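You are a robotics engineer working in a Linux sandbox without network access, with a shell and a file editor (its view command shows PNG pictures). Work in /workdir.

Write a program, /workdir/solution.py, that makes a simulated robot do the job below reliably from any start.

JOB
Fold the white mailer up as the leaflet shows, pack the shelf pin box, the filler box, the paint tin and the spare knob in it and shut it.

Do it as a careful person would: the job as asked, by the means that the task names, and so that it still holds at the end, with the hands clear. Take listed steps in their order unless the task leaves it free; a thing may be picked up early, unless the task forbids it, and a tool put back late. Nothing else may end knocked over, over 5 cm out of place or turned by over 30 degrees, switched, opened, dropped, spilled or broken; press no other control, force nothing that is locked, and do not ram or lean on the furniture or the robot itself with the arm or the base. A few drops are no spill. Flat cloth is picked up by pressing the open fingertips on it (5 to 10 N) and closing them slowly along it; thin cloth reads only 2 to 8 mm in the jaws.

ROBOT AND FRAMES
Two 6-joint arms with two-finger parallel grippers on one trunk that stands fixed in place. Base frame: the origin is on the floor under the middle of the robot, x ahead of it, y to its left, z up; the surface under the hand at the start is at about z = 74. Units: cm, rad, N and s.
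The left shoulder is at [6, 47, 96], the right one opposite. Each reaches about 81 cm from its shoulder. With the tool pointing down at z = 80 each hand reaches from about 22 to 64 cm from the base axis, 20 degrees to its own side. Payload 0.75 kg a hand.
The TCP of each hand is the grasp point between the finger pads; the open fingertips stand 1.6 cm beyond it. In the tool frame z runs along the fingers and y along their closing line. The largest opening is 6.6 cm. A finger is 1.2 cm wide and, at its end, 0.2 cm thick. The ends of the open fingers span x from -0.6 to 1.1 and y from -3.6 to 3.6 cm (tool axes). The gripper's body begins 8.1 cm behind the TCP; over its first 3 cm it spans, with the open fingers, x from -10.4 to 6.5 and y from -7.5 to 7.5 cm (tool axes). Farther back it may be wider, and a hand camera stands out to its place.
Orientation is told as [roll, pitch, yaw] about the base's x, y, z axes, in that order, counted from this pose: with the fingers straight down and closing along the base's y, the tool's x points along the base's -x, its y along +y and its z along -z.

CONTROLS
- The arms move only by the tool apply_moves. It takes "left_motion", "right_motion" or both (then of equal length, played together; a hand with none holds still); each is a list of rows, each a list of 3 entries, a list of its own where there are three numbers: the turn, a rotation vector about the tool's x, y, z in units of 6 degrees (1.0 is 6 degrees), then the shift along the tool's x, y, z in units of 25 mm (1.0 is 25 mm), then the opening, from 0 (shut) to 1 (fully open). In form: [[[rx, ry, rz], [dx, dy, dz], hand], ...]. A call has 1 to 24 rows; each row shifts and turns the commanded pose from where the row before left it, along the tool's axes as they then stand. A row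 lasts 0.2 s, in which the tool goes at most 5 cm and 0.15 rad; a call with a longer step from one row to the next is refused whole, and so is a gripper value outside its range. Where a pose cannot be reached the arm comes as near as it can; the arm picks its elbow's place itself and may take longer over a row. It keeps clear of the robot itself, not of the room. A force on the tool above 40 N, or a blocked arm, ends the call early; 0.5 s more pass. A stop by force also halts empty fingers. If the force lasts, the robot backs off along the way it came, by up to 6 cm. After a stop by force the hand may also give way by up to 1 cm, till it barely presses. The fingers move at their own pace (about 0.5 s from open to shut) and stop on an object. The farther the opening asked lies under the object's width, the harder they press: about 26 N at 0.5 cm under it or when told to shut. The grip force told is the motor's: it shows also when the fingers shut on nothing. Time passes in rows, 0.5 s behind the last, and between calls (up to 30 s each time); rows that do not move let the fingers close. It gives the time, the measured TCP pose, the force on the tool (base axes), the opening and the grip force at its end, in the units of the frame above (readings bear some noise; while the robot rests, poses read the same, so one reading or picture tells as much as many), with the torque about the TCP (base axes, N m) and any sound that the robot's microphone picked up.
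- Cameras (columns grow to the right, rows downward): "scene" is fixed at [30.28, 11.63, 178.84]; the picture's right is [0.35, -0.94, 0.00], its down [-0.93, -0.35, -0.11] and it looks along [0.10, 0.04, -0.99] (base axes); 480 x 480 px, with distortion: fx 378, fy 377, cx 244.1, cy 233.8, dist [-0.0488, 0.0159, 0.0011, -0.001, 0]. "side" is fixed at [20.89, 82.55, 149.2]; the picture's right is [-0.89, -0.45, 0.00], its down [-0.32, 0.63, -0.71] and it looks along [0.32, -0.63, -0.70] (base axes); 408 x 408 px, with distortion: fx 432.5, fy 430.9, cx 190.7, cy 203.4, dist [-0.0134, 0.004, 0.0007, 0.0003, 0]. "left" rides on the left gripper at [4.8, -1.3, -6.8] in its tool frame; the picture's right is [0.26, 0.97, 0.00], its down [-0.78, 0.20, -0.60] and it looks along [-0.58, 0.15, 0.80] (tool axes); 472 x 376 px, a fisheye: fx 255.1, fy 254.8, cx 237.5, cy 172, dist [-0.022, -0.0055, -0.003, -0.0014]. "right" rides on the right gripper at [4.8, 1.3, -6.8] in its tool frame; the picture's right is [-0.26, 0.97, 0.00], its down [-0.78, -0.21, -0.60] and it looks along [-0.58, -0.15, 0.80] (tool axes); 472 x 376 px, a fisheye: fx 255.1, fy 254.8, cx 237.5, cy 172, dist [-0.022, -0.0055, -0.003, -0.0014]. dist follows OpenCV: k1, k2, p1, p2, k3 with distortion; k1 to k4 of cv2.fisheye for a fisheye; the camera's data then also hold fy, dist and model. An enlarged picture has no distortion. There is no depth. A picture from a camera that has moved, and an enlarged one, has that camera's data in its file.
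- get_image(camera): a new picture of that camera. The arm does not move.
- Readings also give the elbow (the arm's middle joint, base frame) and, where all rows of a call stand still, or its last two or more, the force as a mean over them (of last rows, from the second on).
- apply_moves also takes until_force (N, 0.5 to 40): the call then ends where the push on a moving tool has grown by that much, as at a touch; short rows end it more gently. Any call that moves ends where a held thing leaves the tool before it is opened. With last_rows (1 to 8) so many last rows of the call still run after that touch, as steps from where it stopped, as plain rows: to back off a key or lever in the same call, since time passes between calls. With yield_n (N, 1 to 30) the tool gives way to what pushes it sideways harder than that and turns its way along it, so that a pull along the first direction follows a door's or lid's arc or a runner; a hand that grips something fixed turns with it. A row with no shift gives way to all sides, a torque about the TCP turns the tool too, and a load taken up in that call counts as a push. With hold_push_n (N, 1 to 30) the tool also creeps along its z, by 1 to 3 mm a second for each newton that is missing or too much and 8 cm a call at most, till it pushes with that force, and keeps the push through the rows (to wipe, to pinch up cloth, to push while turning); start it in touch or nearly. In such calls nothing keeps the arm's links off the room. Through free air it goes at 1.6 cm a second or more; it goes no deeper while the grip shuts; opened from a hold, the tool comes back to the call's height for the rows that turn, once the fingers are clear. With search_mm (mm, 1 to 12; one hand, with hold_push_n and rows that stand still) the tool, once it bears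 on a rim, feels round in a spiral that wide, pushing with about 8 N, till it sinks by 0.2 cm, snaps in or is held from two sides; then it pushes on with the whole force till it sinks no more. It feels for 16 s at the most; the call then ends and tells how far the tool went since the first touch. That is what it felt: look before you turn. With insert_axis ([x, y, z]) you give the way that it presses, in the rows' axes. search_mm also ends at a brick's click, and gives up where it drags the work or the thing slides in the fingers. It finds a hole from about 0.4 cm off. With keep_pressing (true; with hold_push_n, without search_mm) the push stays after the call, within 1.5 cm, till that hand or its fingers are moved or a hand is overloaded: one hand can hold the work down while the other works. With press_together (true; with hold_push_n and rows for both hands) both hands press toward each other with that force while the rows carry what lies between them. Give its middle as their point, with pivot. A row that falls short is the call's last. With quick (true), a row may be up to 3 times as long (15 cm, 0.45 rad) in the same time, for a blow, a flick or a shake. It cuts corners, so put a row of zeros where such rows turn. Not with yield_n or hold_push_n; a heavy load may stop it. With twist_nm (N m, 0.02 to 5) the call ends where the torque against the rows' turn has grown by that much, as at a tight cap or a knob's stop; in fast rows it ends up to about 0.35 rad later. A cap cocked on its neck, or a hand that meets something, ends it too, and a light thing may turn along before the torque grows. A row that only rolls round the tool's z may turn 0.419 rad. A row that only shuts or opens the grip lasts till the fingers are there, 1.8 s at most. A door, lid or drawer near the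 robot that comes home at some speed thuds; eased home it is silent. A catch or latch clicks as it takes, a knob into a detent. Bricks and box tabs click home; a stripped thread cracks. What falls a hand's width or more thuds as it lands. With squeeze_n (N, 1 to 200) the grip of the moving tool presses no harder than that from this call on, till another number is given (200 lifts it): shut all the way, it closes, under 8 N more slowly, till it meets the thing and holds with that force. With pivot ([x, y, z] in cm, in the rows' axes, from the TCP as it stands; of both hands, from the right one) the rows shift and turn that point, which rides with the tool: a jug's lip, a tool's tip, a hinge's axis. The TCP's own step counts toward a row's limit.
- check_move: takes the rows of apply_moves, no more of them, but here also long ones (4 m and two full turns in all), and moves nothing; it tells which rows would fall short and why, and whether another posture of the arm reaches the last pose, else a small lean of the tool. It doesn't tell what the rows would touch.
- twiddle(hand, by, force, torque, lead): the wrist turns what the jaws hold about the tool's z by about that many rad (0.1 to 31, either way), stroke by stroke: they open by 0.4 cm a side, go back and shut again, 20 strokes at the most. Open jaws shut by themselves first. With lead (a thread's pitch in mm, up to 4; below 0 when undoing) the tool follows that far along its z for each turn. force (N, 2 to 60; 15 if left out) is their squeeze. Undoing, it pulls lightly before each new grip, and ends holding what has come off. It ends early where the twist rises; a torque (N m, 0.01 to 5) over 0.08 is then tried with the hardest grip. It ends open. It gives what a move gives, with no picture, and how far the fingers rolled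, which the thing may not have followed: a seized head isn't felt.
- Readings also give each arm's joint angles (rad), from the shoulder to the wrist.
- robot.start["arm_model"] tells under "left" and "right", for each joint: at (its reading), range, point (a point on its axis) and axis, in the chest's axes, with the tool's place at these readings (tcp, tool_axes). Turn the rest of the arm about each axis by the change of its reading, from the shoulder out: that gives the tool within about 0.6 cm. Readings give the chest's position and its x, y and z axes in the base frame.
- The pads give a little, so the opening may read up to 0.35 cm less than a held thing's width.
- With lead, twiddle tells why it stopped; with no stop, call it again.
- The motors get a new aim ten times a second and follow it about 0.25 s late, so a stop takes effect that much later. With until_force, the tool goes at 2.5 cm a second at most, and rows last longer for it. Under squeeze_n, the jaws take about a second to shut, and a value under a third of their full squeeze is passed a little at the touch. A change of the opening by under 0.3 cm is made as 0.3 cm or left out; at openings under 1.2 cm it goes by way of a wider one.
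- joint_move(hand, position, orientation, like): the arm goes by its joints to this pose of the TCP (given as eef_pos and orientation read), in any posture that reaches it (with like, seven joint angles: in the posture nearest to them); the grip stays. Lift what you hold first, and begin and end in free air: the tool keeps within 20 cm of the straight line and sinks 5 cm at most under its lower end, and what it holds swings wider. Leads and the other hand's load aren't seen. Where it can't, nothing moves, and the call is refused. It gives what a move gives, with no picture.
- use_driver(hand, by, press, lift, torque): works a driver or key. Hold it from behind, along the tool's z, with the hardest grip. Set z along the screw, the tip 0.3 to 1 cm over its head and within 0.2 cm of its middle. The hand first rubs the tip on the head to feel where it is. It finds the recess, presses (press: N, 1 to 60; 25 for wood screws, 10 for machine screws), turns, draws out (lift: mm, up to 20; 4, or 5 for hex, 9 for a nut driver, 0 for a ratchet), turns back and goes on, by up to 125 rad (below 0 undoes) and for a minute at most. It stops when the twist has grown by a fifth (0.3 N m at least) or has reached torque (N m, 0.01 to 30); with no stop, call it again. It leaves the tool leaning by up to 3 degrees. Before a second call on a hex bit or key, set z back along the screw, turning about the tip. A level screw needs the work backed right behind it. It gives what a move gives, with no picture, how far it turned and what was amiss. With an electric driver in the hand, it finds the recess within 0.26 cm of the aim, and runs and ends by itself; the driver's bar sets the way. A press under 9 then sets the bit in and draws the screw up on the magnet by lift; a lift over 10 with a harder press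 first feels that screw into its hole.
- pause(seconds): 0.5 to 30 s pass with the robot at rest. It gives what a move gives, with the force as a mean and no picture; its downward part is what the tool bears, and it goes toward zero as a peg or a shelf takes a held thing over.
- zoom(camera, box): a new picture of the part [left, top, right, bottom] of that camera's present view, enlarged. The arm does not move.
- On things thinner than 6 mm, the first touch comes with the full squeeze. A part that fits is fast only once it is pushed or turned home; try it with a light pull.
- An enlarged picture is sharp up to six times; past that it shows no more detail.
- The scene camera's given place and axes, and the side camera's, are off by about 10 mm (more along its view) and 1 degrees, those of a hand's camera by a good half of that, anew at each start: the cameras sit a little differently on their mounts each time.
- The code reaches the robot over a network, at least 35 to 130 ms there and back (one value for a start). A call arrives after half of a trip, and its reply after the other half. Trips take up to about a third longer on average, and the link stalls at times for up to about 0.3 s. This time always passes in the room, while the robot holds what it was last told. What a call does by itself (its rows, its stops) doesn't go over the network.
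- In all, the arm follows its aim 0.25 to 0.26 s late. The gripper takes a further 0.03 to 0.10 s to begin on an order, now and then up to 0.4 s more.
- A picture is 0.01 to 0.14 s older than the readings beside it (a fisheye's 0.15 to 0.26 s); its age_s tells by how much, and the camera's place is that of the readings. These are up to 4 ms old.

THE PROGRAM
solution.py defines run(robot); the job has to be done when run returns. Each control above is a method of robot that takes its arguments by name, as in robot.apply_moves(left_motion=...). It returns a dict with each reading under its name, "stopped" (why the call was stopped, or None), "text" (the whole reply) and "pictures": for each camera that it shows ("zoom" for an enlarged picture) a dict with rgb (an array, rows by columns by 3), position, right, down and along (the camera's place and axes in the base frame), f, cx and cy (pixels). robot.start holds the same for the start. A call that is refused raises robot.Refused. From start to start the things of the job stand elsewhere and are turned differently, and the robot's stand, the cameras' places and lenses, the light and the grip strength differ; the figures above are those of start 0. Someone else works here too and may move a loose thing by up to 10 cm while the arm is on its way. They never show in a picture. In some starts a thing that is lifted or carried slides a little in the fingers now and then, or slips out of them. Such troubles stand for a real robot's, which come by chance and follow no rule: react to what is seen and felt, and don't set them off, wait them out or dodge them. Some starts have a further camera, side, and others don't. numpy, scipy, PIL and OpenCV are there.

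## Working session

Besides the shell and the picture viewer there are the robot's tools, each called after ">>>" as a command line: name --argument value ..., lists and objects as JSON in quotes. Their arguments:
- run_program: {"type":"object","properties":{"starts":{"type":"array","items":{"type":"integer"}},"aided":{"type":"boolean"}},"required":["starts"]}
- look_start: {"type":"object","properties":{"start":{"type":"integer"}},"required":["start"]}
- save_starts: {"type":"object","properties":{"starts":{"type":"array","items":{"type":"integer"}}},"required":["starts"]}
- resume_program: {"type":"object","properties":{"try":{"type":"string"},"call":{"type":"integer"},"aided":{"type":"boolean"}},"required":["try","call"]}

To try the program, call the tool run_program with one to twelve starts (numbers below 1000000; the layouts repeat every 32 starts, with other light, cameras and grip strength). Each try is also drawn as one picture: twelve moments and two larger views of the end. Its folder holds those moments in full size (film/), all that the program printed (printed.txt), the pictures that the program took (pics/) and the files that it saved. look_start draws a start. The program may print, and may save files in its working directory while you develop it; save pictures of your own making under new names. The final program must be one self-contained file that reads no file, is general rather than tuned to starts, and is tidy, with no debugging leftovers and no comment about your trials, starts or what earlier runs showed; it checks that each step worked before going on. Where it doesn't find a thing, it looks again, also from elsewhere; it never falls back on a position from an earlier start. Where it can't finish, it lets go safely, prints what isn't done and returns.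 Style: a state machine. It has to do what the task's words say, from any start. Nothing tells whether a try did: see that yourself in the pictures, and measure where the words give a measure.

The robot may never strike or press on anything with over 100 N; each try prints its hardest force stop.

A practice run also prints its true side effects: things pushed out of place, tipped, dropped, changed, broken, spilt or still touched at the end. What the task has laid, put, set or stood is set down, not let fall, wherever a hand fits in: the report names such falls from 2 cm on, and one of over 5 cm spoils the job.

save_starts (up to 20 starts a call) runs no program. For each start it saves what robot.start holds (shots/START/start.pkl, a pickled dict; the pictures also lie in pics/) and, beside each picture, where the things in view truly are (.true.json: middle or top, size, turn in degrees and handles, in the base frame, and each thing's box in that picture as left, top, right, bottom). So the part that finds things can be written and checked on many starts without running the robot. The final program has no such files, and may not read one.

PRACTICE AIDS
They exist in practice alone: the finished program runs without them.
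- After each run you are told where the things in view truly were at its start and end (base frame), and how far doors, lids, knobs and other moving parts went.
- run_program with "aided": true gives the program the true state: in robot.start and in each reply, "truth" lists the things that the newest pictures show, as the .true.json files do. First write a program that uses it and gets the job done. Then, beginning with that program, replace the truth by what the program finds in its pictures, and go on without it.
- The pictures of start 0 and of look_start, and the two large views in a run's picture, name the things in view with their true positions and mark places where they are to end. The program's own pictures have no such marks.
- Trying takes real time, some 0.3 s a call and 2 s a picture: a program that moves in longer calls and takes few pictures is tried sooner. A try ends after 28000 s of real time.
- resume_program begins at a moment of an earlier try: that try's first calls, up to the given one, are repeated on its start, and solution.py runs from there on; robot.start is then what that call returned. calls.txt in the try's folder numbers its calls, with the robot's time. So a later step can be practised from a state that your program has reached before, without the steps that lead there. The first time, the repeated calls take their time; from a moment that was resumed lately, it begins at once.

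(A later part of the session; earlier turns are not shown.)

>>> run_program --starts '[18,19,20,22,23,24,25,26,27,28,29,30]' --aided true

```text
start 18: the program ran to its end; ended at 1436 s after 735 calls; force stops 0; side effects: none; picture: runs/065_start18/film.png
truly, at the start (base frame, cm): white mailer middle [42.7, 36.2, 74.1], turned -117.0 degrees; shelf pin box middle [41.2, 2.0, 75.4], turned 15.0 degrees; white mailer inside top [43.1, 36.0, 74.3], turned -117.0 degrees; filler box middle [48.9, 2.7, 75.3], turned 98.0 degrees; paint tin middle [43.0, -7.4, 75.5], turned 11.0 degrees; spare knob middle [50.5, -6.4, 75.5], turned 11.0 degrees; white mailer right front ear middle [30.5, 30.3, 74.1], turned to -0.0 degrees (shut 90.0, open 0.0); white mailer right outer wall middle [37.3, 25.7, 74.1], turned to -0.0 degrees (shut 90.0, open 0.0); white mailer front wall middle [35.4, 40.0, 74.1], turned to 0.0 degrees (shut 90.0, open 0.0); white mailer right wall top middle [35.8, 22.9, 74.1], turned to 0.0 degrees (shut 90.0, open 0.0); white mailer right inner wall middle [34.3, 20.0, 74.1], turned to 0.0 degrees (shut 90.0, open 0.0); white mailer right back ear middle [45.0, 22.8, 74.1], turned to 0.0 degrees (shut 90.0, open 0.0); white mailer back wall middle [50.1, 32.3, 74.1], turned to -0.0 degrees (shut 90.0, open 0.0); shallow blue tray middle [45.8, -2.0, 74.7], turned 11.0 degrees; white mailer left front ear middle [40.5, 49.6, 74.1], turned to -0.0 degrees (shut 90.0, open 0.0); white mailer left outer wall middle [48.1, 46.6, 74.1], turned to -0.0 degrees (shut 90.0, open 0.0)
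truly, at the end (base frame, cm): white mailer middle [47.0, 23.7, 74.1], turned -20.0 degrees; shelf pin box middle [50.0, 22.8, 75.3], turned 73.0 degrees; white mailer inside top [47.1, 24.1, 74.3], turned -20.0 degrees; filler box middle [42.8, 25.7, 75.2], turned -111.0 degrees; paint tin middle [47.2, 26.8, 75.4], turned 164.0 degrees; spare knob middle [45.6, 23.7, 75.4], turned -118.0 degrees; white mailer left wall top middle [39.0, 26.6, 79.9], turned to 93.9 degrees (shut 90.0, open 0.0); white mailer left back ear middle [40.0, 29.4, 76.9], turned to 89.5 degrees (shut 90.0, open 0.0); white mailer left lid wing middle [39.8, 26.3, 77.6], turned to 91.7 degrees (shut 90.0, open 0.0); white mailer left outer wall middle [38.7, 26.7, 77.1], turned to 89.5 degrees (shut 90.0, open 0.0); white mailer left inner wall middle [39.3, 26.5, 77.1], turned to 85.4 degrees (shut 90.0, open 0.0); white mailer back wall middle [48.8, 28.7, 77.1], turned to 91.3 degrees (shut 90.0, open 0.0); white mailer lid middle [47.0, 23.7, 79.7], turned to 91.2 degrees (shut 90.0, open 0.0); white mailer left front ear middle [37.9, 23.7, 76.9], turned to 89.5 degrees (shut 90.0, open 0.0); white mailer right wall top middle [55.0, 20.8, 79.9], turned to 93.9 degrees (shut 90.0, open 0.0); white mailer tuck flap middle [45.3, 18.9, 76.9], turned to 88.3 degrees (shut 90.0, open 0.0)
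truly, parts that move: white mailer right front ear turns from 90 (shut) to 0 (open) degrees: -0 at the start, -9.5 to 155.4 on the way, 89.5 at the end; white mailer right outer wall turns from 90 (shut) to 0 (open) degrees: -0 at the start, -0 to 90.5 on the way, 89.5 at the end; white mailer front wall turns from 90 (shut) to 0 (open) degrees: 0 at the start, 0 to 139.6 on the way, 89.1 at the end; white mailer right wall top turns from 90 (shut) to 0 (open) degrees: 0 at the start, -0.6 to 98.9 on the way, 93.9 at the end; white mailer right inner wall turns from 90 (shut) to 0 (open) degrees: 0 at the start, -0.3 to 109.6 on the way, 85.4 at the end; white mailer right back ear turns from 90 (shut) to 0 (open) degrees: 0 at the start, -5.4 to 156.7 on the way, 89.5 at the end; white mailer back wall turns from 90 (shut) to 0 (open) degrees: -0 at the start, -0.3 to 138.3 on the way, 91.3 at the end; white mailer left front ear turns from 90 (shut) to 0 (open) degrees: -0 at the start, -8.1 to 151.5 on the way, 89.5 at the end

start 19: the program ran to its end; ended at 1268 s after 689 calls; force stops 0; side effects: none; picture: runs/065_start19/film.png
truly, at the start (base frame, cm): white mailer middle [30.8, 18.2, 74.1], turned -98.0 degrees; shelf pin box middle [25.0, -10.2, 75.4], turned 6.0 degrees; white mailer inside top [31.2, 18.1, 74.3], turned -98.0 degrees; filler box middle [32.7, -10.7, 75.3], turned 89.0 degrees; paint tin middle [25.4, -19.8, 75.5], turned 2.0 degrees; spare knob middle [32.9, -19.9, 75.5], turned 2.0 degrees; white mailer right outer wall middle [29.2, 6.5, 74.1], turned to -0.0 degrees (shut 90.0, open 0.0); white mailer right back ear middle [37.4, 6.3, 74.1], turned to 0.0 degrees (shut 90.0, open 0.0); white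 mailer back wall middle [39.1, 17.1, 74.1], turned to -0.0 degrees (shut 90.0, open 0.0); white mailer right wall top middle [28.8, 3.3, 74.1], turned to 0.0 degrees (shut 90.0, open 0.0); shallow blue tray middle [28.9, -14.8, 74.7], turned 2.0 degrees; white mailer right inner wall middle [28.4, 0.2, 74.1], turned to 0.0 degrees (shut 90.0, open 0.0); white mailer right front ear middle [21.3, 8.5, 74.1], turned to -0.0 degrees (shut 90.0, open 0.0); white mailer front wall middle [22.6, 19.3, 74.1], turned to 0.0 degrees (shut 90.0, open 0.0); white mailer right lid wing middle [45.8, 6.2, 74.1], turned to 0.0 degrees (shut 90.0, open 0.0); white mailer lid middle [47.1, 16.0, 74.1], turned to -0.0 degrees (shut 90.0, open 0.0)
truly, at the end (base frame, cm): white mailer middle [45.0, 15.1, 74.1], turned 140.0 degrees; shelf pin box middle [41.5, 17.0, 75.3], turned -129.0 degrees; white mailer inside top [44.8, 14.8, 74.3], turned 140.0 degrees; filler box middle [48.0, 12.0, 75.2], turned 49.0 degrees; paint tin middle [43.6, 12.6, 75.4], turned -48.0 degrees; spare knob middle [45.8, 16.5, 75.4], turned 74.0 degrees; white mailer right wall top middle [38.5, 20.6, 79.9], turned to 94.8 degrees (shut 90.0, open 0.0); white mailer right front ear middle [40.5, 22.9, 76.9], turned to 89.5 degrees (shut 90.0, open 0.0); white mailer right outer wall middle [38.3, 20.8, 77.1], turned to 89.5 degrees (shut 90.0, open 0.0); white mailer right lid wing middle [39.1, 20.0, 77.6], turned to 90.3 degrees (shut 90.0, open 0.0); white mailer right inner wall middle [38.8, 20.3, 77.0], turned to 84.5 degrees (shut 90.0, open 0.0); white mailer right back ear middle [36.6, 18.3, 76.9], turned to 89.5 degrees (shut 90.0, open 0.0); shallow blue tray middle [28.7, -15.6, 74.7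], turned 2.0 degrees; white mailer front wall middle [48.5, 19.2, 77.0], turned to 89.1 degrees (shut 90.0, open 0.0); white mailer tuck flap middle [48.3, 19.0, 76.9], turned to 88.4 degrees (shut 90.0, open 0.0); white mailer lid middle [45.0, 15.1, 79.7], turned to 91.2 degrees (shut 90.0, open 0.0)
truly, parts that move: white mailer right outer wall turns from 90 (shut) to 0 (open) degrees: -0 at the start, -0 to 90.5 on the way, 89.5 at the end; white mailer right back ear turns from 90 (shut) to 0 (open) degrees: 0 at the start, -1.4 to 150.1 on the way, 89.5 at the end; white mailer back wall turns from 90 (shut) to 0 (open) degrees: -0 at the start, -0.3 to 138.5 on the way, 91.3 at the end; white mailer right wall top turns from 90 (shut) to 0 (open) degrees: 0 at the start, -0.1 to 99.6 on the way, 94.8 at the end; white mailer right inner wall turns from 90 (shut) to 0 (open) degrees: 0 at the start, 0 to 99.4 on the way, 84.5 at the end; white mailer right front ear turns from 90 (shut) to 0 (open) degrees: -0 at the start, -10.5 to 156 on the way, 89.5 at the end; white mailer front wall turns from 90 (shut) to 0 (open) degrees: 0 at the start, 0 to 140.2 on the way, 89.1 at the end; white mailer right lid wing turns from 90 (shut) to 0 (open) degrees: 0 at the start, 0 to 154.6 on the way, 90.3 at the end

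start 20: the program ran to its end; ended at 1004 s after 555 calls; force stops 0; side effects: none; picture: runs/065_start20/film.png
truly, at the start (base frame, cm): white mailer middle [45.7, 27.2, 74.1], turned -71.0 degrees; shelf pin box middle [40.0, -13.8, 75.4], turned 101.0 degrees; white mailer inside top [46.1, 27.3, 74.3], turned -71.0 degrees; filler box middle [39.8, -6.0, 75.3], turned -176.0 degrees; paint tin middle [49.5, -12.6, 75.5], turned 97.0 degrees; spare knob middle [48.9, -5.1, 75.5], turned 97.0 degrees; white mailer front wall middle [37.9, 24.4, 74.1], turned to 0.0 degrees (shut 90.0, open 0.0); white mailer right front ear middle [41.6, 14.2, 74.1], turned to -0.0 degrees (shut 90.0, open 0.0); white mailer left front ear middle [34.4, 34.7, 74.1], turned to -0.0 degrees (shut 90.0, open 0.0); white mailer right outer wall middle [49.6, 16.1, 74.1], turned to -0.0 degrees (shut 90.0, open 0.0); white mailer right wall top middle [50.6, 13.0, 74.1], turned to 0.0 degrees (shut 90.0, open 0.0); white mailer right inner wall middle [51.7, 10.0, 74.1], turned to 0.0 degrees (shut 90.0, open 0.0); white mailer left outer wall middle [41.9, 38.3, 74.1], turned to -0.0 degrees (shut 90.0, open 0.0); white mailer back wall middle [53.6, 29.9, 74.1], turned to -0.0 degrees (shut 90.0, open 0.0); white mailer right back ear middle [57.0, 19.6, 74.1], turned to 0.0 degrees (shut 90.0, open 0.0); white mailer left wall top middle [40.8, 41.3, 74.1], turned to 0.0 degrees (shut 90.0, open 0.0)
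truly, at the end (base frame, cm): white mailer middle [48.0, 38.4, 74.1], turned -70.0 degrees; shelf pin box middle [39.8, -13.6, 75.4], turned 102.0 degrees; white mailer inside top [48.4, 38.5, 74.3], turned -70.0 degrees; filler box middle [39.6, -5.9, 75.3], turned -176.0 degrees; paint tin middle [50.4, 39.6, 75.4], turned 80.0 degrees; spare knob middle [46.2, 38.3, 75.4], turned -105.0 degrees; white mailer tuck flap middle [53.3, 40.3, 93.0], turned to -0.0 degrees (shut 90.0, open 0.0); white mailer left lid wing middle [49.8, 49.5, 85.3], turned to -1.0 degrees (shut 90.0, open 0.0); white mailer lid middle [53.2, 40.3, 85.2], turned to -0.5 degrees (shut 90.0, open 0.0); white mailer left wall top middle [45.1, 46.3, 80.0], turned to 80.9 degrees (shut 90.0, open 0.0); white mailer left front ear middle [42.2, 45.3, 76.9], turned to 89.5 degrees (shut 90.0, open 0.0); white mailer left inner wall middle [45.2, 46.0, 77.2], turned to 98.3 degrees (shut 90.0, open 0.0); white mailer left outer wall middle [44.9, 46.7, 77.1], turned to 89.6 degrees (shut 90.0, open 0.0); white mailer left back ear middle [47.9, 47.4, 76.9], turned to 89.5 degrees (shut 90.0, open 0.0); white mailer front wall middle [42.9, 36.5, 77.0], turned to 89.8 degrees (shut 90.0, open 0.0); white mailer right lid wing middle [56.6, 31.1, 85.3], turned to 0.4 degrees (shut 90.0, open 0.0)
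truly, parts that move: white mailer front wall turns from 90 (shut) to 0 (open) degrees: 0 at the start, 0 to 138.4 on the way, 89.8 at the end; white mailer right front ear turns from 90 (shut) to 0 (open) degrees: -0 at the start, -6.7 to 156.6 on the way, 89.5 at the end; white mailer left front ear turns from 90 (shut) to 0 (open) degrees: -0 at the start, -5 to 155.6 on the way, 89.5 at the end; white mailer right outer wall turns from 90 (shut) to 0 (open) degrees: -0 at the start, -0.9 to 90.5 on the way, 89.5 at the end; white mailer right wall top turns from 90 (shut) to 0 (open) degrees: 0 at the start, -0.1 to 98.6 on the way, 94 at the end; white mailer right inner wall turns from 90 (shut) to 0 (open) degrees: 0 at the start, 0 to 107.9 on the way, 85.2 at the end; white mailer left outer wall turns from 90 (shut) to 0 (open) degrees: -0 at the start, -0 to 90.5 on the way, 89.6 at the end; white mailer back wall turns from 90 (shut) to 0 (open) degrees: -0 at the start, -0.2 to 137.5 on the way, 89.5 at the end

start 22: the program ran to its end; ended at 1179 s after 637 calls; force stops 0; side effects: none; picture: runs/065_start22/film.png
truly, at the start (base frame, cm): white mailer middle [41.3, 24.6, 74.1], turned -92.0 degrees; shelf pin box middle [42.0, -19.9, 75.4], turned -147.0 degrees; white mailer inside top [41.7, 24.6, 74.3], turned -92.0 degrees; filler box middle [34.9, -22.9, 75.3], turned -64.0 degrees; paint tin middle [37.3, -11.5, 75.5], turned -151.0 degrees; spare knob middle [30.5, -14.8, 75.5], turned -151.0 degrees; shallow blue tray middle [36.4, -17.5, 74.7], turned -151.0 degrees; white mailer right front ear middle [32.7, 14.1, 74.1], turned to -0.0 degrees (shut 90.0, open 0.0); white mailer right inner wall middle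 [40.6, 6.5, 74.1], turned to 0.0 degrees (shut 90.0, open 0.0); white mailer front wall middle [33.0, 24.9, 74.1], turned to 0.0 degrees (shut 90.0, open 0.0); white mailer right outer wall middle [40.8, 12.9, 74.1], turned to -0.0 degrees (shut 90.0, open 0.0); white mailer right wall top middle [40.7, 9.6, 74.1], turned to 0.0 degrees (shut 90.0, open 0.0); white mailer right back ear middle [49.0, 13.5, 74.1], turned to 0.0 degrees (shut 90.0, open 0.0); white mailer left front ear middle [33.6, 35.8, 74.1], turned to -0.0 degrees (shut 90.0, open 0.0); white mailer back wall middle [49.6, 24.3, 74.1], turned to -0.0 degrees (shut 90.0, open 0.0); white mailer left outer wall middle [41.7, 36.4, 74.1], turned to -0.0 degrees (shut 90.0, open 0.0)
truly, at the end (base frame, cm): white mailer middle [45.7, 15.4, 74.1], turned 138.0 degrees; shelf pin box middle [42.0, 17.4, 75.3], turned -131.0 degrees; white mailer inside top [45.4, 15.1, 74.3], turned 138.0 degrees; filler box middle [48.5, 11.9, 75.2], turned -133.0 degrees; paint tin middle [43.7, 13.1, 75.4], turned 123.0 degrees; spare knob middle [46.1, 15.2, 75.4], turned 146.0 degrees; white mailer right wall top middle [39.3, 21.0, 79.9], turned to 92.8 degrees (shut 90.0, open 0.0); white mailer right front ear middle [41.4, 23.3, 76.9], turned to 89.5 degrees (shut 90.0, open 0.0); white mailer right outer wall middle [39.1, 21.2, 77.1], turned to 89.5 degrees (shut 90.0, open 0.0); white mailer right lid wing middle [39.9, 20.4, 77.6], turned to 90.9 degrees (shut 90.0, open 0.0); white mailer right inner wall middle [39.6, 20.8, 77.1], turned to 86.5 degrees (shut 90.0, open 0.0); shallow blue tray middle [36.1, -17.2, 74.7], turned -150.0 degrees; white mailer right back ear middle [37.4, 18.8, 76.9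], turned to 89.5 degrees (shut 90.0, open 0.0); white mailer front wall middle [49.3, 19.4, 77.0], turned to 89.1 degrees (shut 90.0, open 0.0); white mailer tuck flap middle [49.1, 19.2, 76.9], turned to 88.3 degrees (shut 90.0, open 0.0); white mailer lid middle [45.7, 15.3, 79.7], turned to 91.2 degrees (shut 90.0, open 0.0)
truly, parts that move: white mailer right front ear turns from 90 (shut) to 0 (open) degrees: -0 at the start, -9.7 to 151.4 on the way, 89.5 at the end; white mailer right inner wall turns from 90 (shut) to 0 (open) degrees: 0 at the start, -0.4 to 109.5 on the way, 86.5 at the end; white mailer front wall turns from 90 (shut) to 0 (open) degrees: 0 at the start, 0 to 139.7 on the way, 89.1 at the end; white mailer right outer wall turns from 90 (shut) to 0 (open) degrees: -0 at the start, -0.1 to 90.4 on the way, 89.5 at the end; white mailer right wall top turns from 90 (shut) to 0 (open) degrees: 0 at the start, -0.7 to 99.3 on the way, 92.8 at the end; white mailer right back ear turns from 90 (shut) to 0 (open) degrees: 0 at the start, -5.4 to 155.8 on the way, 89.5 at the end; white mailer left front ear turns from 90 (shut) to 0 (open) degrees: -0 at the start, -9.3 to 152.2 on the way, 89.5 at the end; white mailer back wall turns from 90 (shut) to 0 (open) degrees: -0 at the start, -0.2 to 138.3 on the way, 91.3 at the end

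start 23: the program ran to its end; ended at 1365 s after 737 calls; force stops 0; side effects: none; picture: runs/065_start23/film.png
truly, at the start (base frame, cm): white mailer middle [38.9, 35.2, 74.1], turned -96.0 degrees; shelf pin box middle [39.4, -1.4, 75.4], turned -50.0 degrees; white mailer inside top [39.3, 35.1, 74.3], turned -96.0 degrees; filler box middle [43.3, -8.0, 75.3], turned 33.0 degrees; paint tin middle [31.6, -7.1, 75.5], turned -54.0 degrees; spare knob middle [35.8, -13.3, 75.5], turned -54.0 degrees; white mailer right outer wall middle [37.6, 23.5, 74.1], turned to -0.0 degrees (shut 90.0, open 0.0); white mailer right wall top middle [37.2, 20.3, 74.1], turned to 0.0 degrees (shut 90.0, open 0.0); white mailer right front ear middle [29.6, 25.3, 74.1], turned to -0.0 degrees (shut 90.0, open 0.0); white mailer right inner wall middle [36.9, 17.1, 74.1], turned to 0.0 degrees (shut 90.0, open 0.0); white mailer right back ear middle [45.8, 23.5, 74.1], turned to 0.0 degrees (shut 90.0, open 0.0); white mailer front wall middle [30.6, 36.1, 74.1], turned to 0.0 degrees (shut 90.0, open 0.0); white mailer back wall middle [47.1, 34.3, 74.1], turned to -0.0 degrees (shut 90.0, open 0.0); shallow blue tray middle [37.7, -7.2, 74.7], turned -54.0 degrees; white mailer right lid wing middle [54.2, 23.6, 74.1], turned to 0.0 degrees (shut 90.0, open 0.0); white mailer lid middle [55.2, 33.4, 74.1], turned to -0.0 degrees (shut 90.0, open 0.0)
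truly, at the end (base frame, cm): white mailer middle [41.4, 19.6, 74.1], turned 149.0 degrees; shelf pin box middle [38.0, 21.1, 75.3], turned -119.0 degrees; white mailer inside top [41.2, 19.2, 74.3], turned 149.0 degrees; filler box middle [44.7, 16.5, 75.2], turned -121.0 degrees; paint tin middle [41.1, 16.7, 75.4], turned -54.0 degrees; spare knob middle [42.6, 19.8, 75.4], turned 65.0 degrees; white mailer right wall top middle [34.1, 24.0, 79.9], turned to 93.7 degrees (shut 90.0, open 0.0); white mailer right front ear middle [35.7, 26.6, 76.9], turned to 89.5 degrees (shut 90.0, open 0.0); white mailer right lid wing middle [34.9, 23.4, 77.6], turned to 93.8 degrees (shut 90.0, open 0.0); white mailer right outer wall middle [33.8, 24.2, 77.1], turned to 89.5 degrees (shut 90.0, open 0.0); white mailer right inner wall middle [34.5, 23.8, 77.1], turned to 85.6 degrees (shut 90.0, open 0.0); white mailer front wall middle [44.2, 24.2, 77.0], turned to 89.1 degrees (shut 90.0, open 0.0); white mailer tuck flap middle [44.1, 24.0, 76.9], turned to 88.3 degrees (shut 90.0, open 0.0); white mailer lid middle [41.4, 19.6, 79.7], turned to 91.2 degrees (shut 90.0, open 0.0); white mailer right back ear middle [32.6, 21.4, 76.9], turned to 89.5 degrees (shut 90.0, open 0.0); white mailer left wall top middle [48.7, 15.2, 79.9], turned to 93.8 degrees (shut 90.0, open 0.0)
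truly, parts that move: white mailer right outer wall turns from 90 (shut) to 0 (open) degrees: -0 at the start, -0 to 90.5 on the way, 89.5 at the end; white mailer right wall top turns from 90 (shut) to 0 (open) degrees: 0 at the start, -0.6 to 99.4 on the way, 93.7 at the end; white mailer right front ear turns from 90 (shut) to 0 (open) degrees: -0 at the start, -10.5 to 150.3 on the way, 89.5 at the end; white mailer right inner wall turns from 90 (shut) to 0 (open) degrees: 0 at the start, -0.4 to 109.6 on the way, 85.6 at the end; white mailer right back ear turns from 90 (shut) to 0 (open) degrees: 0 at the start, -6.5 to 154.2 on the way, 89.5 at the end; white mailer front wall turns from 90 (shut) to 0 (open) degrees: 0 at the start, 0 to 140.2 on the way, 89.1 at the end; white mailer back wall turns from 90 (shut) to 0 (open) degrees: -0 at the start, -0.3 to 138.5 on the way, 91.3 at the end; white mailer right lid wing turns from 90 (shut) to 0 (open) degrees: 0 at the start, 0 to 160.4 on the way, 93.8 at the end

start 24: the program ran to its end; ended at 1287 s after 691 calls; force stops 0; side effects: none; picture: runs/065_start24/film.png
truly, at the start (base frame, cm): white mailer middle [41.7, 33.4, 74.1], turned -77.0 degrees; shelf pin box middle [37.6, -11.2, 75.4], turned 40.0 degrees; white mailer inside top [42.1, 33.5, 74.3], turned -77.0 degrees; filler box middle [44.3, -7.3, 75.3], turned 123.0 degrees; paint tin middle [43.3, -19.0, 75.5], turned 36.0 degrees; spare knob middle [49.6, -14.9, 75.5], turned 36.0 degrees; shallow blue tray middle [43.4, -12.9, 74.7], turned 36.0 degrees; white mailer right front ear middle [36.1, 21.0, 74.1], turned to -0.0 degrees (shut 90.0, open 0.0); white mailer right wall top middle [45.0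, 18.8, 74.1], turned to 0.0 degrees (shut 90.0, open 0.0); white mailer right outer wall middle [44.3, 21.9, 74.1], turned to -0.0 degrees (shut 90.0, open 0.0); white mailer right inner wall middle [45.7, 15.7, 74.1], turned to 0.0 degrees (shut 90.0, open 0.0); white mailer front wall middle [33.6, 31.6, 74.1], turned to 0.0 degrees (shut 90.0, open 0.0); white mailer right back ear middle [52.0, 24.6, 74.1], turned to 0.0 degrees (shut 90.0, open 0.0); white mailer left front ear middle [31.4, 42.2, 74.1], turned to -0.0 degrees (shut 90.0, open 0.0); white mailer back wall middle [49.8, 35.2, 74.1], turned to -0.0 degrees (shut 90.0, open 0.0); white mailer left outer wall middle [39.1, 44.9, 74.1], turned to -0.0 degrees (shut 90.0, open 0.0)
truly, at the end (base frame, cm): white mailer middle [45.2, 15.4, 74.1], turned 140.0 degrees; shelf pin box middle [42.1, 17.1, 75.3], turned 52.0 degrees; white mailer inside top [45.0, 15.1, 74.3], turned 140.0 degrees; filler box middle [48.8, 12.2, 75.2], turned -129.0 degrees; paint tin middle [44.2, 12.7, 75.4], turned -37.0 degrees; spare knob middle [47.5, 15.7, 75.4], turned 41.0 degrees; white mailer right wall top middle [38.7, 20.9, 79.9], turned to 94.8 degrees (shut 90.0, open 0.0); white mailer right front ear middle [40.7, 23.3, 76.9], turned to 89.5 degrees (shut 90.0, open 0.0); white mailer right outer wall middle [38.5, 21.1, 77.1], turned to 89.5 degrees (shut 90.0, open 0.0); white mailer right lid wing middle [39.4, 20.3, 77.6], turned to 93.0 degrees (shut 90.0, open 0.0); white mailer right inner wall middle [39.0, 20.7, 77.0], turned to 84.5 degrees (shut 90.0, open 0.0); white mailer right back ear middle [36.8, 18.6, 76.9], turned to 89.5 degrees (shut 90.0, open 0.0); white mailer front wall middle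 [48.7, 19.6, 77.0], turned to 89.1 degrees (shut 90.0, open 0.0); white mailer tuck flap middle [48.5, 19.3, 76.9], turned to 88.3 degrees (shut 90.0, open 0.0); white mailer lid middle [45.2, 15.4, 79.7], turned to 91.2 degrees (shut 90.0, open 0.0); shallow blue tray middle [43.6, -13.2, 74.7], turned 37.0 degrees
truly, parts that move: white mailer right front ear turns from 90 (shut) to 0 (open) degrees: -0 at the start, -12.2 to 160.4 on the way, 89.5 at the end; white mailer right wall top turns from 90 (shut) to 0 (open) degrees: 0 at the start, -0.7 to 98.8 on the way, 94.8 at the end; white mailer right outer wall turns from 90 (shut) to 0 (open) degrees: -0 at the start, -0 to 90.5 on the way, 89.5 at the end; white mailer right inner wall turns from 90 (shut) to 0 (open) degrees: 0 at the start, -0.4 to 100.3 on the way, 84.5 at the end; white mailer front wall turns from 90 (shut) to 0 (open) degrees: 0 at the start, 0 to 141.1 on the way, 89.1 at the end; white mailer right back ear turns from 90 (shut) to 0 (open) degrees: 0 at the start, -6.4 to 159.3 on the way, 89.5 at the end; white mailer left front ear turns from 90 (shut) to 0 (open) degrees: -0 at the start, -12.8 to 148.7 on the way, 89.5 at the end; white mailer back wall turns from 90 (shut) to 0 (open) degrees: -0 at the start, -0.2 to 138.4 on the way, 91.3 at the end

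start 25: the program ran to its end; ended at 1382 s after 744 calls; force stops 0; side effects: none; picture: runs/065_start25/film.png
truly, at the start (base frame, cm): white mailer middle [49.2, 24.1, 74.1], turned -55.0 degrees; shelf pin box middle [49.9, -17.4, 75.4], turned 166.0 degrees; white mailer inside top [49.5, 24.3, 74.3], turned -55.0 degrees; filler box middle [42.8, -14.3, 75.3], turned -111.0 degrees; paint tin middle [52.9, -8.3, 75.5], turned 162.0 degrees; spare knob middle [45.9, -5.6, 75.5], turned 162.0 degrees; white mailer front wall middle [42.4, 19.3, 74.1], turned to 0.0 degrees (shut 90.0, open 0.0); white mailer left front ear middle [36.3, 28.3, 74.1], turned to -0.0 degrees (shut 90.0, open 0.0); white mailer right front ear middle [48.7, 10.5, 74.1], turned to -0.0 degrees (shut 90.0, open 0.0); white mailer left outer wall middle [42.5, 33.7, 74.1], turned to -0.0 degrees (shut 90.0, open 0.0); white mailer left wall top middle [40.6, 36.4, 74.1], turned to 0.0 degrees (shut 90.0, open 0.0); white mailer right outer wall middle [55.9, 14.4, 74.1], turned to -0.0 degrees (shut 90.0, open 0.0); white mailer left inner wall middle [38.8, 39.0, 74.1], turned to 0.0 degrees (shut 90.0, open 0.0); shallow blue tray middle [47.9, -11.7, 74.7], turned 162.0 degrees; white mailer back wall middle [56.0, 28.8, 74.1], turned to -0.0 degrees (shut 90.0, open 0.0); white mailer right wall top middle [57.8, 11.8, 74.1], turned to 0.0 degrees (shut 90.0, open 0.0)
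truly, at the end (base frame, cm): white mailer middle [50.5, 14.7, 74.1], turned -48.0 degrees; shelf pin box middle [53.1, 12.8, 75.3], turned 42.0 degrees; white mailer inside top [50.8, 15.0, 74.3], turned -48.0 degrees; filler box middle [47.6, 18.9, 75.2], turned 40.0 degrees; paint tin middle [51.9, 17.2, 75.4], turned -11.0 degrees; spare knob middle [48.8, 15.2, 75.4], turned -106.0 degrees; white mailer left wall top middle [44.9, 21.1, 79.9], turned to 92.7 degrees (shut 90.0, open 0.0); white mailer left back ear middle [47.1, 23.1, 76.9], turned to 89.5 degrees (shut 90.0, open 0.0); white mailer left outer wall middle [44.6, 21.4, 77.1], turned to 89.5 degrees (shut 90.0, open 0.0); white mailer left inner wall middle [45.1, 20.8, 77.1], turned to 86.6 degrees (shut 90.0, open 0.0); white mailer left lid wing middle [45.6, 20.3, 77.6], turned to 97.2 degrees (shut 90.0, open 0.0); white mailer left front ear middle [42.6, 19.1, 76.9], turned to 89.5 degrees (shut 90.0, open 0.0); white mailer lid middle [50.5, 14.8, 79.7], turned to 91.3 degrees (shut 90.0, open 0.0); white mailer back wall middle [54.5, 18.3, 77.1], turned to 91.2 degrees (shut 90.0, open 0.0); shallow blue tray middle [47.9, -11.7, 74.7], turned 162.0 degrees
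truly, parts that move: white mailer front wall turns from 90 (shut) to 0 (open) degrees: 0 at the start, 0 to 140.8 on the way, 89.2 at the end; white mailer left front ear turns from 90 (shut) to 0 (open) degrees: -0 at the start, -12.5 to 148 on the way, 89.5 at the end; white mailer right front ear turns from 90 (shut) to 0 (open) degrees: -0 at the start, -11.7 to 148.9 on the way, 89.5 at the end; white mailer left outer wall turns from 90 (shut) to 0 (open) degrees: -0 at the start, -0.1 to 90.5 on the way, 89.5 at the end; white mailer left wall top turns from 90 (shut) to 0 (open) degrees: 0 at the start, -0.1 to 99 on the way, 92.7 at the end; white mailer right outer wall turns from 90 (shut) to 0 (open) degrees: -0 at the start, -0 to 90.5 on the way, 89.6 at the end; white mailer left inner wall turns from 90 (shut) to 0 (open) degrees: 0 at the start, 0 to 101.6 on the way, 86.6 at the end; white mailer back wall turns from 90 (shut) to 0 (open) degrees: -0 at the start, -0.4 to 138.5 on the way, 91.2 at the end

start 26: the program ran to its end; ended at 1186 s after 644 calls; force stops 0; side effects: none; picture: runs/065_start26/film.png
truly, at the start (base frame, cm): white mailer middle [42.3, 16.3, 74.1], turned -143.0 degrees; shelf pin box middle [38.0, -31.1, 75.4], turned 154.0 degrees; white mailer inside top [42.6, 16.0, 74.3], turned -143.0 degrees; filler box middle [31.7, -26.6, 75.3], turned -123.0 degrees; paint tin middle [42.8, -22.8, 75.5], turned 150.0 degrees; spare knob middle [36.5, -18.7, 75.5], turned 150.0 degrees; shallow blue tray middle [37.2, -25.1, 74.7], turned 150.0 degrees; white mailer right inner wall middle [27.8, 5.4, 74.1], turned to 0.0 degrees (shut 90.0, open 0.0); white mailer right wall top middle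 [30.4, 7.3, 74.1], turned to 0.0 degrees (shut 90.0, open 0.0); white mailer right outer wall middle [33.0, 9.2, 74.1], turned to -0.0 degrees (shut 90.0, open 0.0); white mailer right front ear middle [28.8, 16.3, 74.1], turned to -0.0 degrees (shut 90.0, open 0.0); white mailer right back ear middle [38.6, 3.3, 74.1], turned to 0.0 degrees (shut 90.0, open 0.0); white mailer right lid wing middle [44.4, -2.8, 74.1], turned to 0.0 degrees (shut 90.0, open 0.0); white mailer front wall middle [37.4, 22.9, 74.1], turned to 0.0 degrees (shut 90.0, open 0.0); white mailer back wall middle [47.3, 9.7, 74.1], turned to -0.0 degrees (shut 90.0, open 0.0); white mailer tuck flap middle [56.9, -3.0, 74.1], turned to -0.0 degrees (shut 90.0, open 0.0)
truly, at the end (base frame, cm): white mailer middle [45.4, 14.1, 74.1], turned 140.0 degrees; shelf pin box middle [41.9, 16.4, 75.3], turned -130.0 degrees; white mailer inside top [45.1, 13.8, 74.3], turned 140.0 degrees; filler box middle [48.5, 10.9, 75.2], turned 51.0 degrees; paint tin middle [44.1, 11.8, 75.4], turned -87.0 degrees; spare knob middle [47.3, 14.6, 75.4], turned 143.0 degrees; shallow blue tray middle [37.4, -24.7, 74.7], turned 150.0 degrees; white mailer right wall top middle [38.9, 19.6, 79.9], turned to 94.3 degrees (shut 90.0, open 0.0); white mailer right front ear middle [40.8, 21.9, 76.9], turned to 89.5 degrees (shut 90.0, open 0.0); white mailer right outer wall middle [38.6, 19.8, 77.1], turned to 89.5 degrees (shut 90.0, open 0.0); white mailer right lid wing middle [39.4, 19.0, 77.6], turned to 88.9 degrees (shut 90.0, open 0.0); white mailer right inner wall middle [39.1, 19.3, 77.1], turned to 85.0 degrees (shut 90.0, open 0.0); white mailer right back ear middle [37.0, 17.3, 76.9], turned to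 89.5 degrees (shut 90.0, open 0.0); white mailer front wall middle [48.9, 18.3, 77.0], turned to 89.1 degrees (shut 90.0, open 0.0); white mailer tuck flap middle [48.7, 18.1, 76.9], turned to 88.3 degrees (shut 90.0, open 0.0); white mailer lid middle [45.4, 14.1, 79.7], turned to 91.2 degrees (shut 90.0, open 0.0)
truly, parts that move: white mailer right inner wall turns from 90 (shut) to 0 (open) degrees: 0 at the start, 0 to 107.3 on the way, 85 at the end; white mailer right wall top turns from 90 (shut) to 0 (open) degrees: 0 at the start, -0.1 to 99.2 on the way, 94.3 at the end; white mailer right outer wall turns from 90 (shut) to 0 (open) degrees: -0 at the start, -0 to 90.5 on the way, 89.5 at the end; white mailer right front ear turns from 90 (shut) to 0 (open) degrees: -0 at the start, -4.8 to 158.3 on the way, 89.5 at the end; white mailer right back ear turns from 90 (shut) to 0 (open) degrees: 0 at the start, -1.4 to 154.9 on the way, 89.5 at the end; white mailer right lid wing turns from 90 (shut) to 0 (open) degrees: 0 at the start, -0.9 to 151.8 on the way, 88.9 at the end; white mailer front wall turns from 90 (shut) to 0 (open) degrees: 0 at the start, -0.2 to 137.5 on the way, 89.1 at the end; white mailer back wall turns from 90 (shut) to 0 (open) degrees: -0 at the start, -0.2 to 137.3 on the way, 91.3 at the end

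start 27: the program ran to its end; ended at 1505 s after 804 calls; force stops 2, the hardest at 44 N; side effects: none; picture: runs/065_start27/film.png
truly, at the start (base frame, cm): white mailer middle [34.2, 44.4, 74.1], turned -111.0 degrees; shelf pin box middle [39.0, 2.6, 75.4], turned -38.0 degrees; white mailer inside top [34.5, 44.2, 74.3], turned -111.0 degrees; filler box middle [44.2, -3.1, 75.3], turned 45.0 degrees; paint tin middle [32.6, -4.5, 75.5], turned -42.0 degrees; spare knob middle [38.0, -9.8, 75.5], turned -42.0 degrees; shallow blue tray middle [38.6, -3.4, 74.7], turned -42.0 degrees; white mailer back wall middle [41.9, 41.4, 74.1], turned to -0.0 degrees (shut 90.0, open 0.0); white mailer lid middle [49.5, 38.6, 74.1], turned to -0.0 degrees (shut 90.0, open 0.0); white mailer left back ear middle [45.6, 51.6, 74.1], turned to 0.0 degrees (shut 90.0, open 0.0); white mailer right back ear middle [38.0, 31.3, 74.1], turned to 0.0 degrees (shut 90.0, open 0.0); white mailer left outer wall middle [38.3, 55.4, 74.1], turned to -0.0 degrees (shut 90.0, open 0.0); white mailer right outer wall middle [30.0, 33.4, 74.1], turned to -0.0 degrees (shut 90.0, open 0.0); white mailer left lid wing middle [53.1, 47.7, 74.1], turned to 0.0 degrees (shut 90.0, open 0.0); white mailer right lid wing middle [46.1, 29.3, 74.1], turned to 0.0 degrees (shut 90.0, open 0.0); white mailer front wall middle [26.4, 47.3, 74.1], turned to 0.0 degrees (shut 90.0, open 0.0)
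truly, at the end (base frame, cm): white mailer middle [47.0, 16.4, 74.1], turned 138.0 degrees; shelf pin box middle [43.9, 19.3, 75.3], turned -133.0 degrees; white mailer inside top [46.7, 16.1, 74.3], turned 138.0 degrees; filler box middle [49.5, 14.0, 75.2], turned -132.0 degrees; paint tin middle [45.3, 14.9, 75.4], turned -1.0 degrees; spare knob middle [49.0, 17.5, 75.4], turned -123.0 degrees; white mailer right lid wing middle [39.1, 18.9, 85.3], turned to 93.8 degrees (shut 90.0, open 0.0); white mailer right wall top middle [40.6, 22.1, 79.9], turned to 93.7 degrees (shut 90.0, open 0.0); white mailer tuck flap middle [44.7, 13.9, 91.7], turned to 60.7 degrees (shut 90.0, open 0.0); white mailer right front ear middle [42.6, 24.3, 76.9], turned to 89.5 degrees (shut 90.0, open 0.0); white mailer right outer wall middle [40.4, 22.3, 77.1], turned to 89.5 degrees (shut 90.0, open 0.0); white mailer right inner wall middle [40.9, 21.8, 77.1], turned to 85.6 degrees (shut 90.0, open 0.0); white mailer right back ear middle [38.6, 19.8, 76.9], turned to 89.5 degrees (shut 90.0, open 0.0); white mailer lid middle [43.3, 12.3, 85.2], turned to -0.4 degrees (shut 90.0, open 0.0); white mailer front wall middle [50.5, 20.4, 77.0], turned to 91.2 degrees (shut 90.0, open 0.0); mailer leaflet middle [72.3, 31.5, 87.3], turned -104.0 degrees
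truly, parts that move: white mailer back wall turns from 90 (shut) to 0 (open) degrees: -0 at the start, -0.2 to 138.5 on the way, 89.6 at the end; white mailer lid turns from 90 (shut) to 0 (open) degrees: -0 at the start, -4.5 to 1.5 on the way, -0.4 at the end; white mailer left back ear turns from 90 (shut) to 0 (open) degrees: 0 at the start, -1.4 to 142.6 on the way, 89.5 at the end; white mailer right back ear turns from 90 (shut) to 0 (open) degrees: 0 at the start, -5.6 to 154.9 on the way, 89.5 at the end; white mailer left outer wall turns from 90 (shut) to 0 (open) degrees: -0 at the start, -0 to 90.4 on the way, 89.5 at the end; white mailer right outer wall turns from 90 (shut) to 0 (open) degrees: -0 at the start, -0 to 90.5 on the way, 89.5 at the end; white mailer left lid wing turns from 90 (shut) to 0 (open) degrees: 0 at the start, -0.1 to 155.8 on the way, 90.8 at the end; white mailer right lid wing turns from 90 (shut) to 0 (open) degrees: 0 at the start, -0.6 to 160.8 on the way, 93.8 at the end

start 28: the program ran to its end; ended at 1317 s after 703 calls; force stops 0; side effects: none; picture: runs/065_start28/film.png
truly, at the start (base frame, cm): white mailer middle [38.7, 35.4, 74.1], turned -70.0 degrees; shelf pin box middle [42.0, 3.0, 75.4], turned -50.0 degrees; white mailer inside top [39.1, 35.5, 74.3], turned -70.0 degrees; filler box middle [45.9, -3.7, 75.3], turned 33.0 degrees; paint tin middle [34.2, -2.6, 75.5], turned -54.0 degrees; spare knob middle [38.3, -8.9, 75.5], turned -54.0 degrees; shallow blue tray middle [40.3, -2.8, 74.7], turned -54.0 degrees; white mailer front wall middle [30.9, 32.6, 74.1], turned to 0.0 degrees (shut 90.0, open 0.0); white mailer right front ear middle [34.7, 22.4, 74.1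], turned to -0.0 degrees (shut 90.0, open 0.0); white mailer right outer wall middle [42.7, 24.3, 74.1], turned to -0.0 degrees (shut 90.0, open 0.0); white mailer right wall top middle [43.7, 21.3, 74.1], turned to 0.0 degrees (shut 90.0, open 0.0); white mailer right inner wall middle [44.8, 18.3, 74.1], turned to 0.0 degrees (shut 90.0, open 0.0); white mailer back wall middle [46.5, 38.2, 74.1], turned to -0.0 degrees (shut 90.0, open 0.0); white mailer left front ear middle [27.4, 42.9, 74.1], turned to -0.0 degrees (shut 90.0, open 0.0); white mailer right back ear middle [50.0, 27.9, 74.1], turned to 0.0 degrees (shut 90.0, open 0.0); white mailer left outer wall middle [34.8, 46.5, 74.1], turned to -0.0 degrees (shut 90.0, open 0.0)
truly, at the end (base frame, cm): white mailer middle [45.1, 24.2, 74.1], turned 139.0 degrees; shelf pin box middle [41.8, 25.6, 75.3], turned -129.0 degrees; white mailer inside top [44.8, 23.9, 74.3], turned 139.0 degrees; filler box middle [48.3, 21.0, 75.2], turned 49.0 degrees; paint tin middle [44.4, 21.3, 75.4], turned -6.0 degrees; spare knob middle [46.7, 24.2, 75.4], turned -123.0 degrees; white mailer right wall top middle [38.6, 29.7, 79.9], turned to 94.7 degrees (shut 90.0, open 0.0); white mailer right front ear middle [40.6, 32.0, 76.9], turned to 89.5 degrees (shut 90.0, open 0.0); white mailer right outer wall middle [38.4, 29.9, 77.1], turned to 89.6 degrees (shut 90.0, open 0.0); white mailer right lid wing middle [39.3, 29.1, 77.6], turned to 92.3 degrees (shut 90.0, open 0.0); white mailer right inner wall middle [38.9, 29.5, 77.0], turned to 84.6 degrees (shut 90.0, open 0.0); white mailer right back ear middle [36.7, 27.4, 76.9], turned to 89.5 degrees (shut 90.0, open 0.0); white mailer lid middle [45.1, 24.2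, 79.7], turned to 91.2 degrees (shut 90.0, open 0.0); white mailer front wall middle [48.6, 28.3, 77.0], turned to 89.1 degrees (shut 90.0, open 0.0); white mailer tuck flap middle [48.4, 28.1, 76.9], turned to 88.4 degrees (shut 90.0, open 0.0); white mailer back wall middle [41.6, 20.1, 77.1], turned to 91.3 degrees (shut 90.0, open 0.0)
truly, parts that move: white mailer front wall turns from 90 (shut) to 0 (open) degrees: 0 at the start, 0 to 142.5 on the way, 89.1 at the end; white mailer right front ear turns from 90 (shut) to 0 (open) degrees: -0 at the start, -15.8 to 156.8 on the way, 89.5 at the end; white mailer right outer wall turns from 90 (shut) to 0 (open) degrees: -0 at the start, -0.4 to 90.5 on the way, 89.6 at the end; white mailer right wall top turns from 90 (shut) to 0 (open) degrees: 0 at the start, -0.1 to 99.3 on the way, 94.7 at the end; white mailer right inner wall turns from 90 (shut) to 0 (open) degrees: 0 at the start, -0.1 to 101.7 on the way, 84.6 at the end; white mailer back wall turns from 90 (shut) to 0 (open) degrees: -0 at the start, -0.3 to 138.4 on the way, 91.3 at the end; white mailer left front ear turns from 90 (shut) to 0 (open) degrees: -0 at the start, -16.4 to 161.9 on the way, 89.5 at the end; white mailer right back ear turns from 90 (shut) to 0 (open) degrees: 0 at the start, -1.4 to 153 on the way, 89.5 at the end

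start 29: the program ran to its end; ended at 1483 s after 776 calls; force stops 1, the hardest at 54 N; side effects: none; picture: runs/065_start29/film.png
truly, at the start (base frame, cm): white mailer middle [46.4, 25.6, 74.1], turned -66.0 degrees; shelf pin box middle [46.0, -19.1, 75.4], turned 152.0 degrees; white mailer inside top [46.8, 25.8, 74.3], turned -66.0 degrees; filler box middle [39.9, -14.3, 75.3], turned -125.0 degrees; paint tin middle [51.1, -10.9, 75.5], turned 148.0 degrees; spare knob middle [44.9, -6.6, 75.5], turned 148.0 degrees; white mailer front wall middle [38.9, 22.2, 74.1], turned to 0.0 degrees (shut 90.0, open 0.0); white mailer right front ear middle [43.4, 12.3, 74.1], turned to -0.0 degrees (shut 90.0, open 0.0); white mailer right outer wall middle [51.3, 14.9, 74.1], turned to -0.0 degrees (shut 90.0, open 0.0); white mailer left front ear middle [34.5, 32.1, 74.1], turned to -0.0 degrees (shut 90.0, open 0.0); white mailer right wall top middle [52.6, 11.9, 74.1], turned to 0.0 degrees (shut 90.0, open 0.0); white mailer left outer wall middle [41.6, 36.3, 74.1], turned to -0.0 degrees (shut 90.0, open 0.0); white mailer back wall middle [54.0, 29.0, 74.1], turned to -0.0 degrees (shut 90.0, open 0.0); white mailer right inner wall middle [53.9, 9.0, 74.1], turned to 0.0 degrees (shut 90.0, open 0.0); white mailer right back ear middle [58.3, 19.1, 74.1], turned to 0.0 degrees (shut 90.0, open 0.0); shallow blue tray middle [45.4, -13.0, 74.7], turned 148.0 degrees
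truly, at the end (base frame, cm): white mailer middle [45.1, 14.1, 74.1], turned 140.0 degrees; shelf pin box middle [41.6, 15.9, 75.3], turned -130.0 degrees; white mailer inside top [44.9, 13.8, 74.3], turned 140.0 degrees; filler box middle [47.6, 10.7, 75.2], turned 48.0 degrees; paint tin middle [43.4, 11.8, 75.4], turned -35.0 degrees; spare knob middle [46.8, 14.8, 75.4], turned 173.0 degrees; white mailer right wall top middle [38.6, 19.6, 79.9], turned to 94.7 degrees (shut 90.0, open 0.0); white mailer right front ear middle [40.6, 21.9, 76.9], turned to 89.5 degrees (shut 90.0, open 0.0); white mailer right outer wall middle [38.3, 19.8, 77.1], turned to 89.6 degrees (shut 90.0, open 0.0); white mailer right lid wing middle [39.2, 19.0, 77.6], turned to 91.7 degrees (shut 90.0, open 0.0); white mailer right inner wall middle [38.9, 19.3, 77.0], turned to 84.6 degrees (shut 90.0, open 0.0); white mailer right back ear middle [36.7, 17.3, 76.9], turned to 89.5 degrees (shut 90.0, open 0.0); white mailer front wall middle [48.6, 18.3, 77.0], turned to 89.1 degrees (shut 90.0, open 0.0); white mailer tuck flap middle [48.4, 18.1, 76.9], turned to 88.3 degrees (shut 90.0, open 0.0); white mailer lid middle [45.1, 14.1, 79.7], turned to 91.2 degrees (shut 90.0, open 0.0); shallow blue tray middle [45.3, -13.3, 74.7], turned 148.0 degrees
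truly, parts that move: white mailer front wall turns from 90 (shut) to 0 (open) degrees: 0 at the start, 0 to 138.5 on the way, 89.1 at the end; white mailer right front ear turns from 90 (shut) to 0 (open) degrees: -0 at the start, -7 to 149.4 on the way, 89.5 at the end; white mailer right outer wall turns from 90 (shut) to 0 (open) degrees: -0 at the start, -0.1 to 90.5 on the way, 89.6 at the end; white mailer left front ear turns from 90 (shut) to 0 (open) degrees: -0 at the start, -5 to 148.8 on the way, 89.5 at the end; white mailer right wall top turns from 90 (shut) to 0 (open) degrees: 0 at the start, -0.4 to 99.1 on the way, 94.7 at the end; white mailer left outer wall turns from 90 (shut) to 0 (open) degrees: -0 at the start, -0.2 to 90.5 on the way, 89.5 at the end; white mailer back wall turns from 90 (shut) to 0 (open) degrees: -0 at the start, -0.2 to 137.6 on the way, 91.3 at the end; white mailer right inner wall turns from 90 (shut) to 0 (open) degrees: 0 at the start, -0.2 to 104 on the way, 84.6 at the end

start 30: the program ran to its end; ended at 1295 s after 685 calls; force stops 0; side effects: none; picture: runs/065_start30/film.png
truly, at the start (base frame, cm): white mailer middle [43.4, 19.2, 74.1], turned -84.0 degrees; shelf pin box middle [40.3, -17.8, 75.4], turned 99.0 degrees; white mailer inside top [43.8, 19.3, 74.3], turned -84.0 degrees; filler box middle [40.4, -10.1, 75.3], turned -178.0 degrees; paint tin middle [49.9, -17.0, 75.5], turned 95.0 degrees; spare knob middle [49.6, -9.5, 75.5], turned 95.0 degrees; shallow blue tray middle [44.8, -13.7, 74.7], turned 95.0 degrees; white mailer front wall middle [35.2, 18.3, 74.1], turned to 0.0 degrees (shut 90.0, open 0.0); white mailer right front ear middle [36.5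, 7.5, 74.1], turned to -0.0 degrees (shut 90.0, open 0.0); white mailer left front ear middle [34.0, 29.1, 74.1], turned to -0.0 degrees (shut 90.0, open 0.0); white mailer right outer wall middle [44.7, 7.6, 74.1], turned to -0.0 degrees (shut 90.0, open 0.0); white mailer right inner wall middle [45.4, 1.2, 74.1], turned to 0.0 degrees (shut 90.0, open 0.0); white mailer right wall top middle [45.1, 4.3, 74.1], turned to 0.0 degrees (shut 90.0, open 0.0); white mailer left outer wall middle [42.1, 30.9, 74.1], turned to -0.0 degrees (shut 90.0, open 0.0); white mailer back wall middle [51.6, 20.2, 74.1], turned to -0.0 degrees (shut 90.0, open 0.0); white mailer right back ear middle [52.7, 9.4, 74.1], turned to 0.0 degrees (shut 90.0, open 0.0)
truly, at the end (base frame, cm): white mailer middle [45.3, 15.0, 74.1], turned 139.0 degrees; shelf pin box middle [41.8, 16.9, 75.3], turned -128.0 degrees; white mailer inside top [45.0, 14.7, 74.3], turned 139.0 degrees; filler box middle [48.2, 12.1, 75.2], turned 49.0 degrees; paint tin middle [43.6, 12.8, 75.4], turned -80.0 degrees; spare knob middle [46.9, 15.6, 75.4], turned -131.0 degrees; white mailer right wall top middle [38.8, 20.6, 79.9], turned to 94.6 degrees (shut 90.0, open 0.0); white mailer right front ear middle [40.8, 22.9, 76.9], turned to 89.5 degrees (shut 90.0, open 0.0); white mailer right outer wall middle [38.6, 20.8, 77.1], turned to 89.6 degrees (shut 90.0, open 0.0); white mailer right lid wing middle [39.5, 20.0, 77.6], turned to 91.7 degrees (shut 90.0, open 0.0); white mailer right inner wall middle [39.1, 20.3, 77.0], turned to 84.7 degrees (shut 90.0, open 0.0); white mailer right back ear middle [36.9, 18.3, 76.9], turned to 89.5 degrees (shut 90.0, open 0.0); white mailer front wall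 middle [48.8, 19.1, 77.0], turned to 89.1 degrees (shut 90.0, open 0.0); white mailer tuck flap middle [48.6, 18.9, 76.9], turned to 88.3 degrees (shut 90.0, open 0.0); shallow blue tray middle [45.1, -14.0, 74.7], turned 94.0 degrees; white mailer lid middle [45.3, 15.0, 79.7], turned to 91.2 degrees (shut 90.0, open 0.0)
truly, parts that move: white mailer front wall turns from 90 (shut) to 0 (open) degrees: 0 at the start, 0 to 139.2 on the way, 89.1 at the end; white mailer right front ear turns from 90 (shut) to 0 (open) degrees: -0 at the start, -8.6 to 154.6 on the way, 89.5 at the end; white mailer left front ear turns from 90 (shut) to 0 (open) degrees: -0 at the start, -6.9 to 150.7 on the way, 89.5 at the end; white mailer right outer wall turns from 90 (shut) to 0 (open) degrees: -0 at the start, -0 to 90.5 on the way, 89.6 at the end; white mailer right inner wall turns from 90 (shut) to 0 (open) degrees: 0 at the start, 0 to 104.9 on the way, 84.7 at the end; white mailer right wall top turns from 90 (shut) to 0 (open) degrees: 0 at the start, -0.1 to 99.1 on the way, 94.6 at the end; white mailer left outer wall turns from 90 (shut) to 0 (open) degrees: -0 at the start, -0.1 to 90.4 on the way, 89.5 at the end; white mailer back wall turns from 90 (shut) to 0 (open) degrees: -0 at the start, -0 to 139.3 on the way, 91.3 at the end
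```

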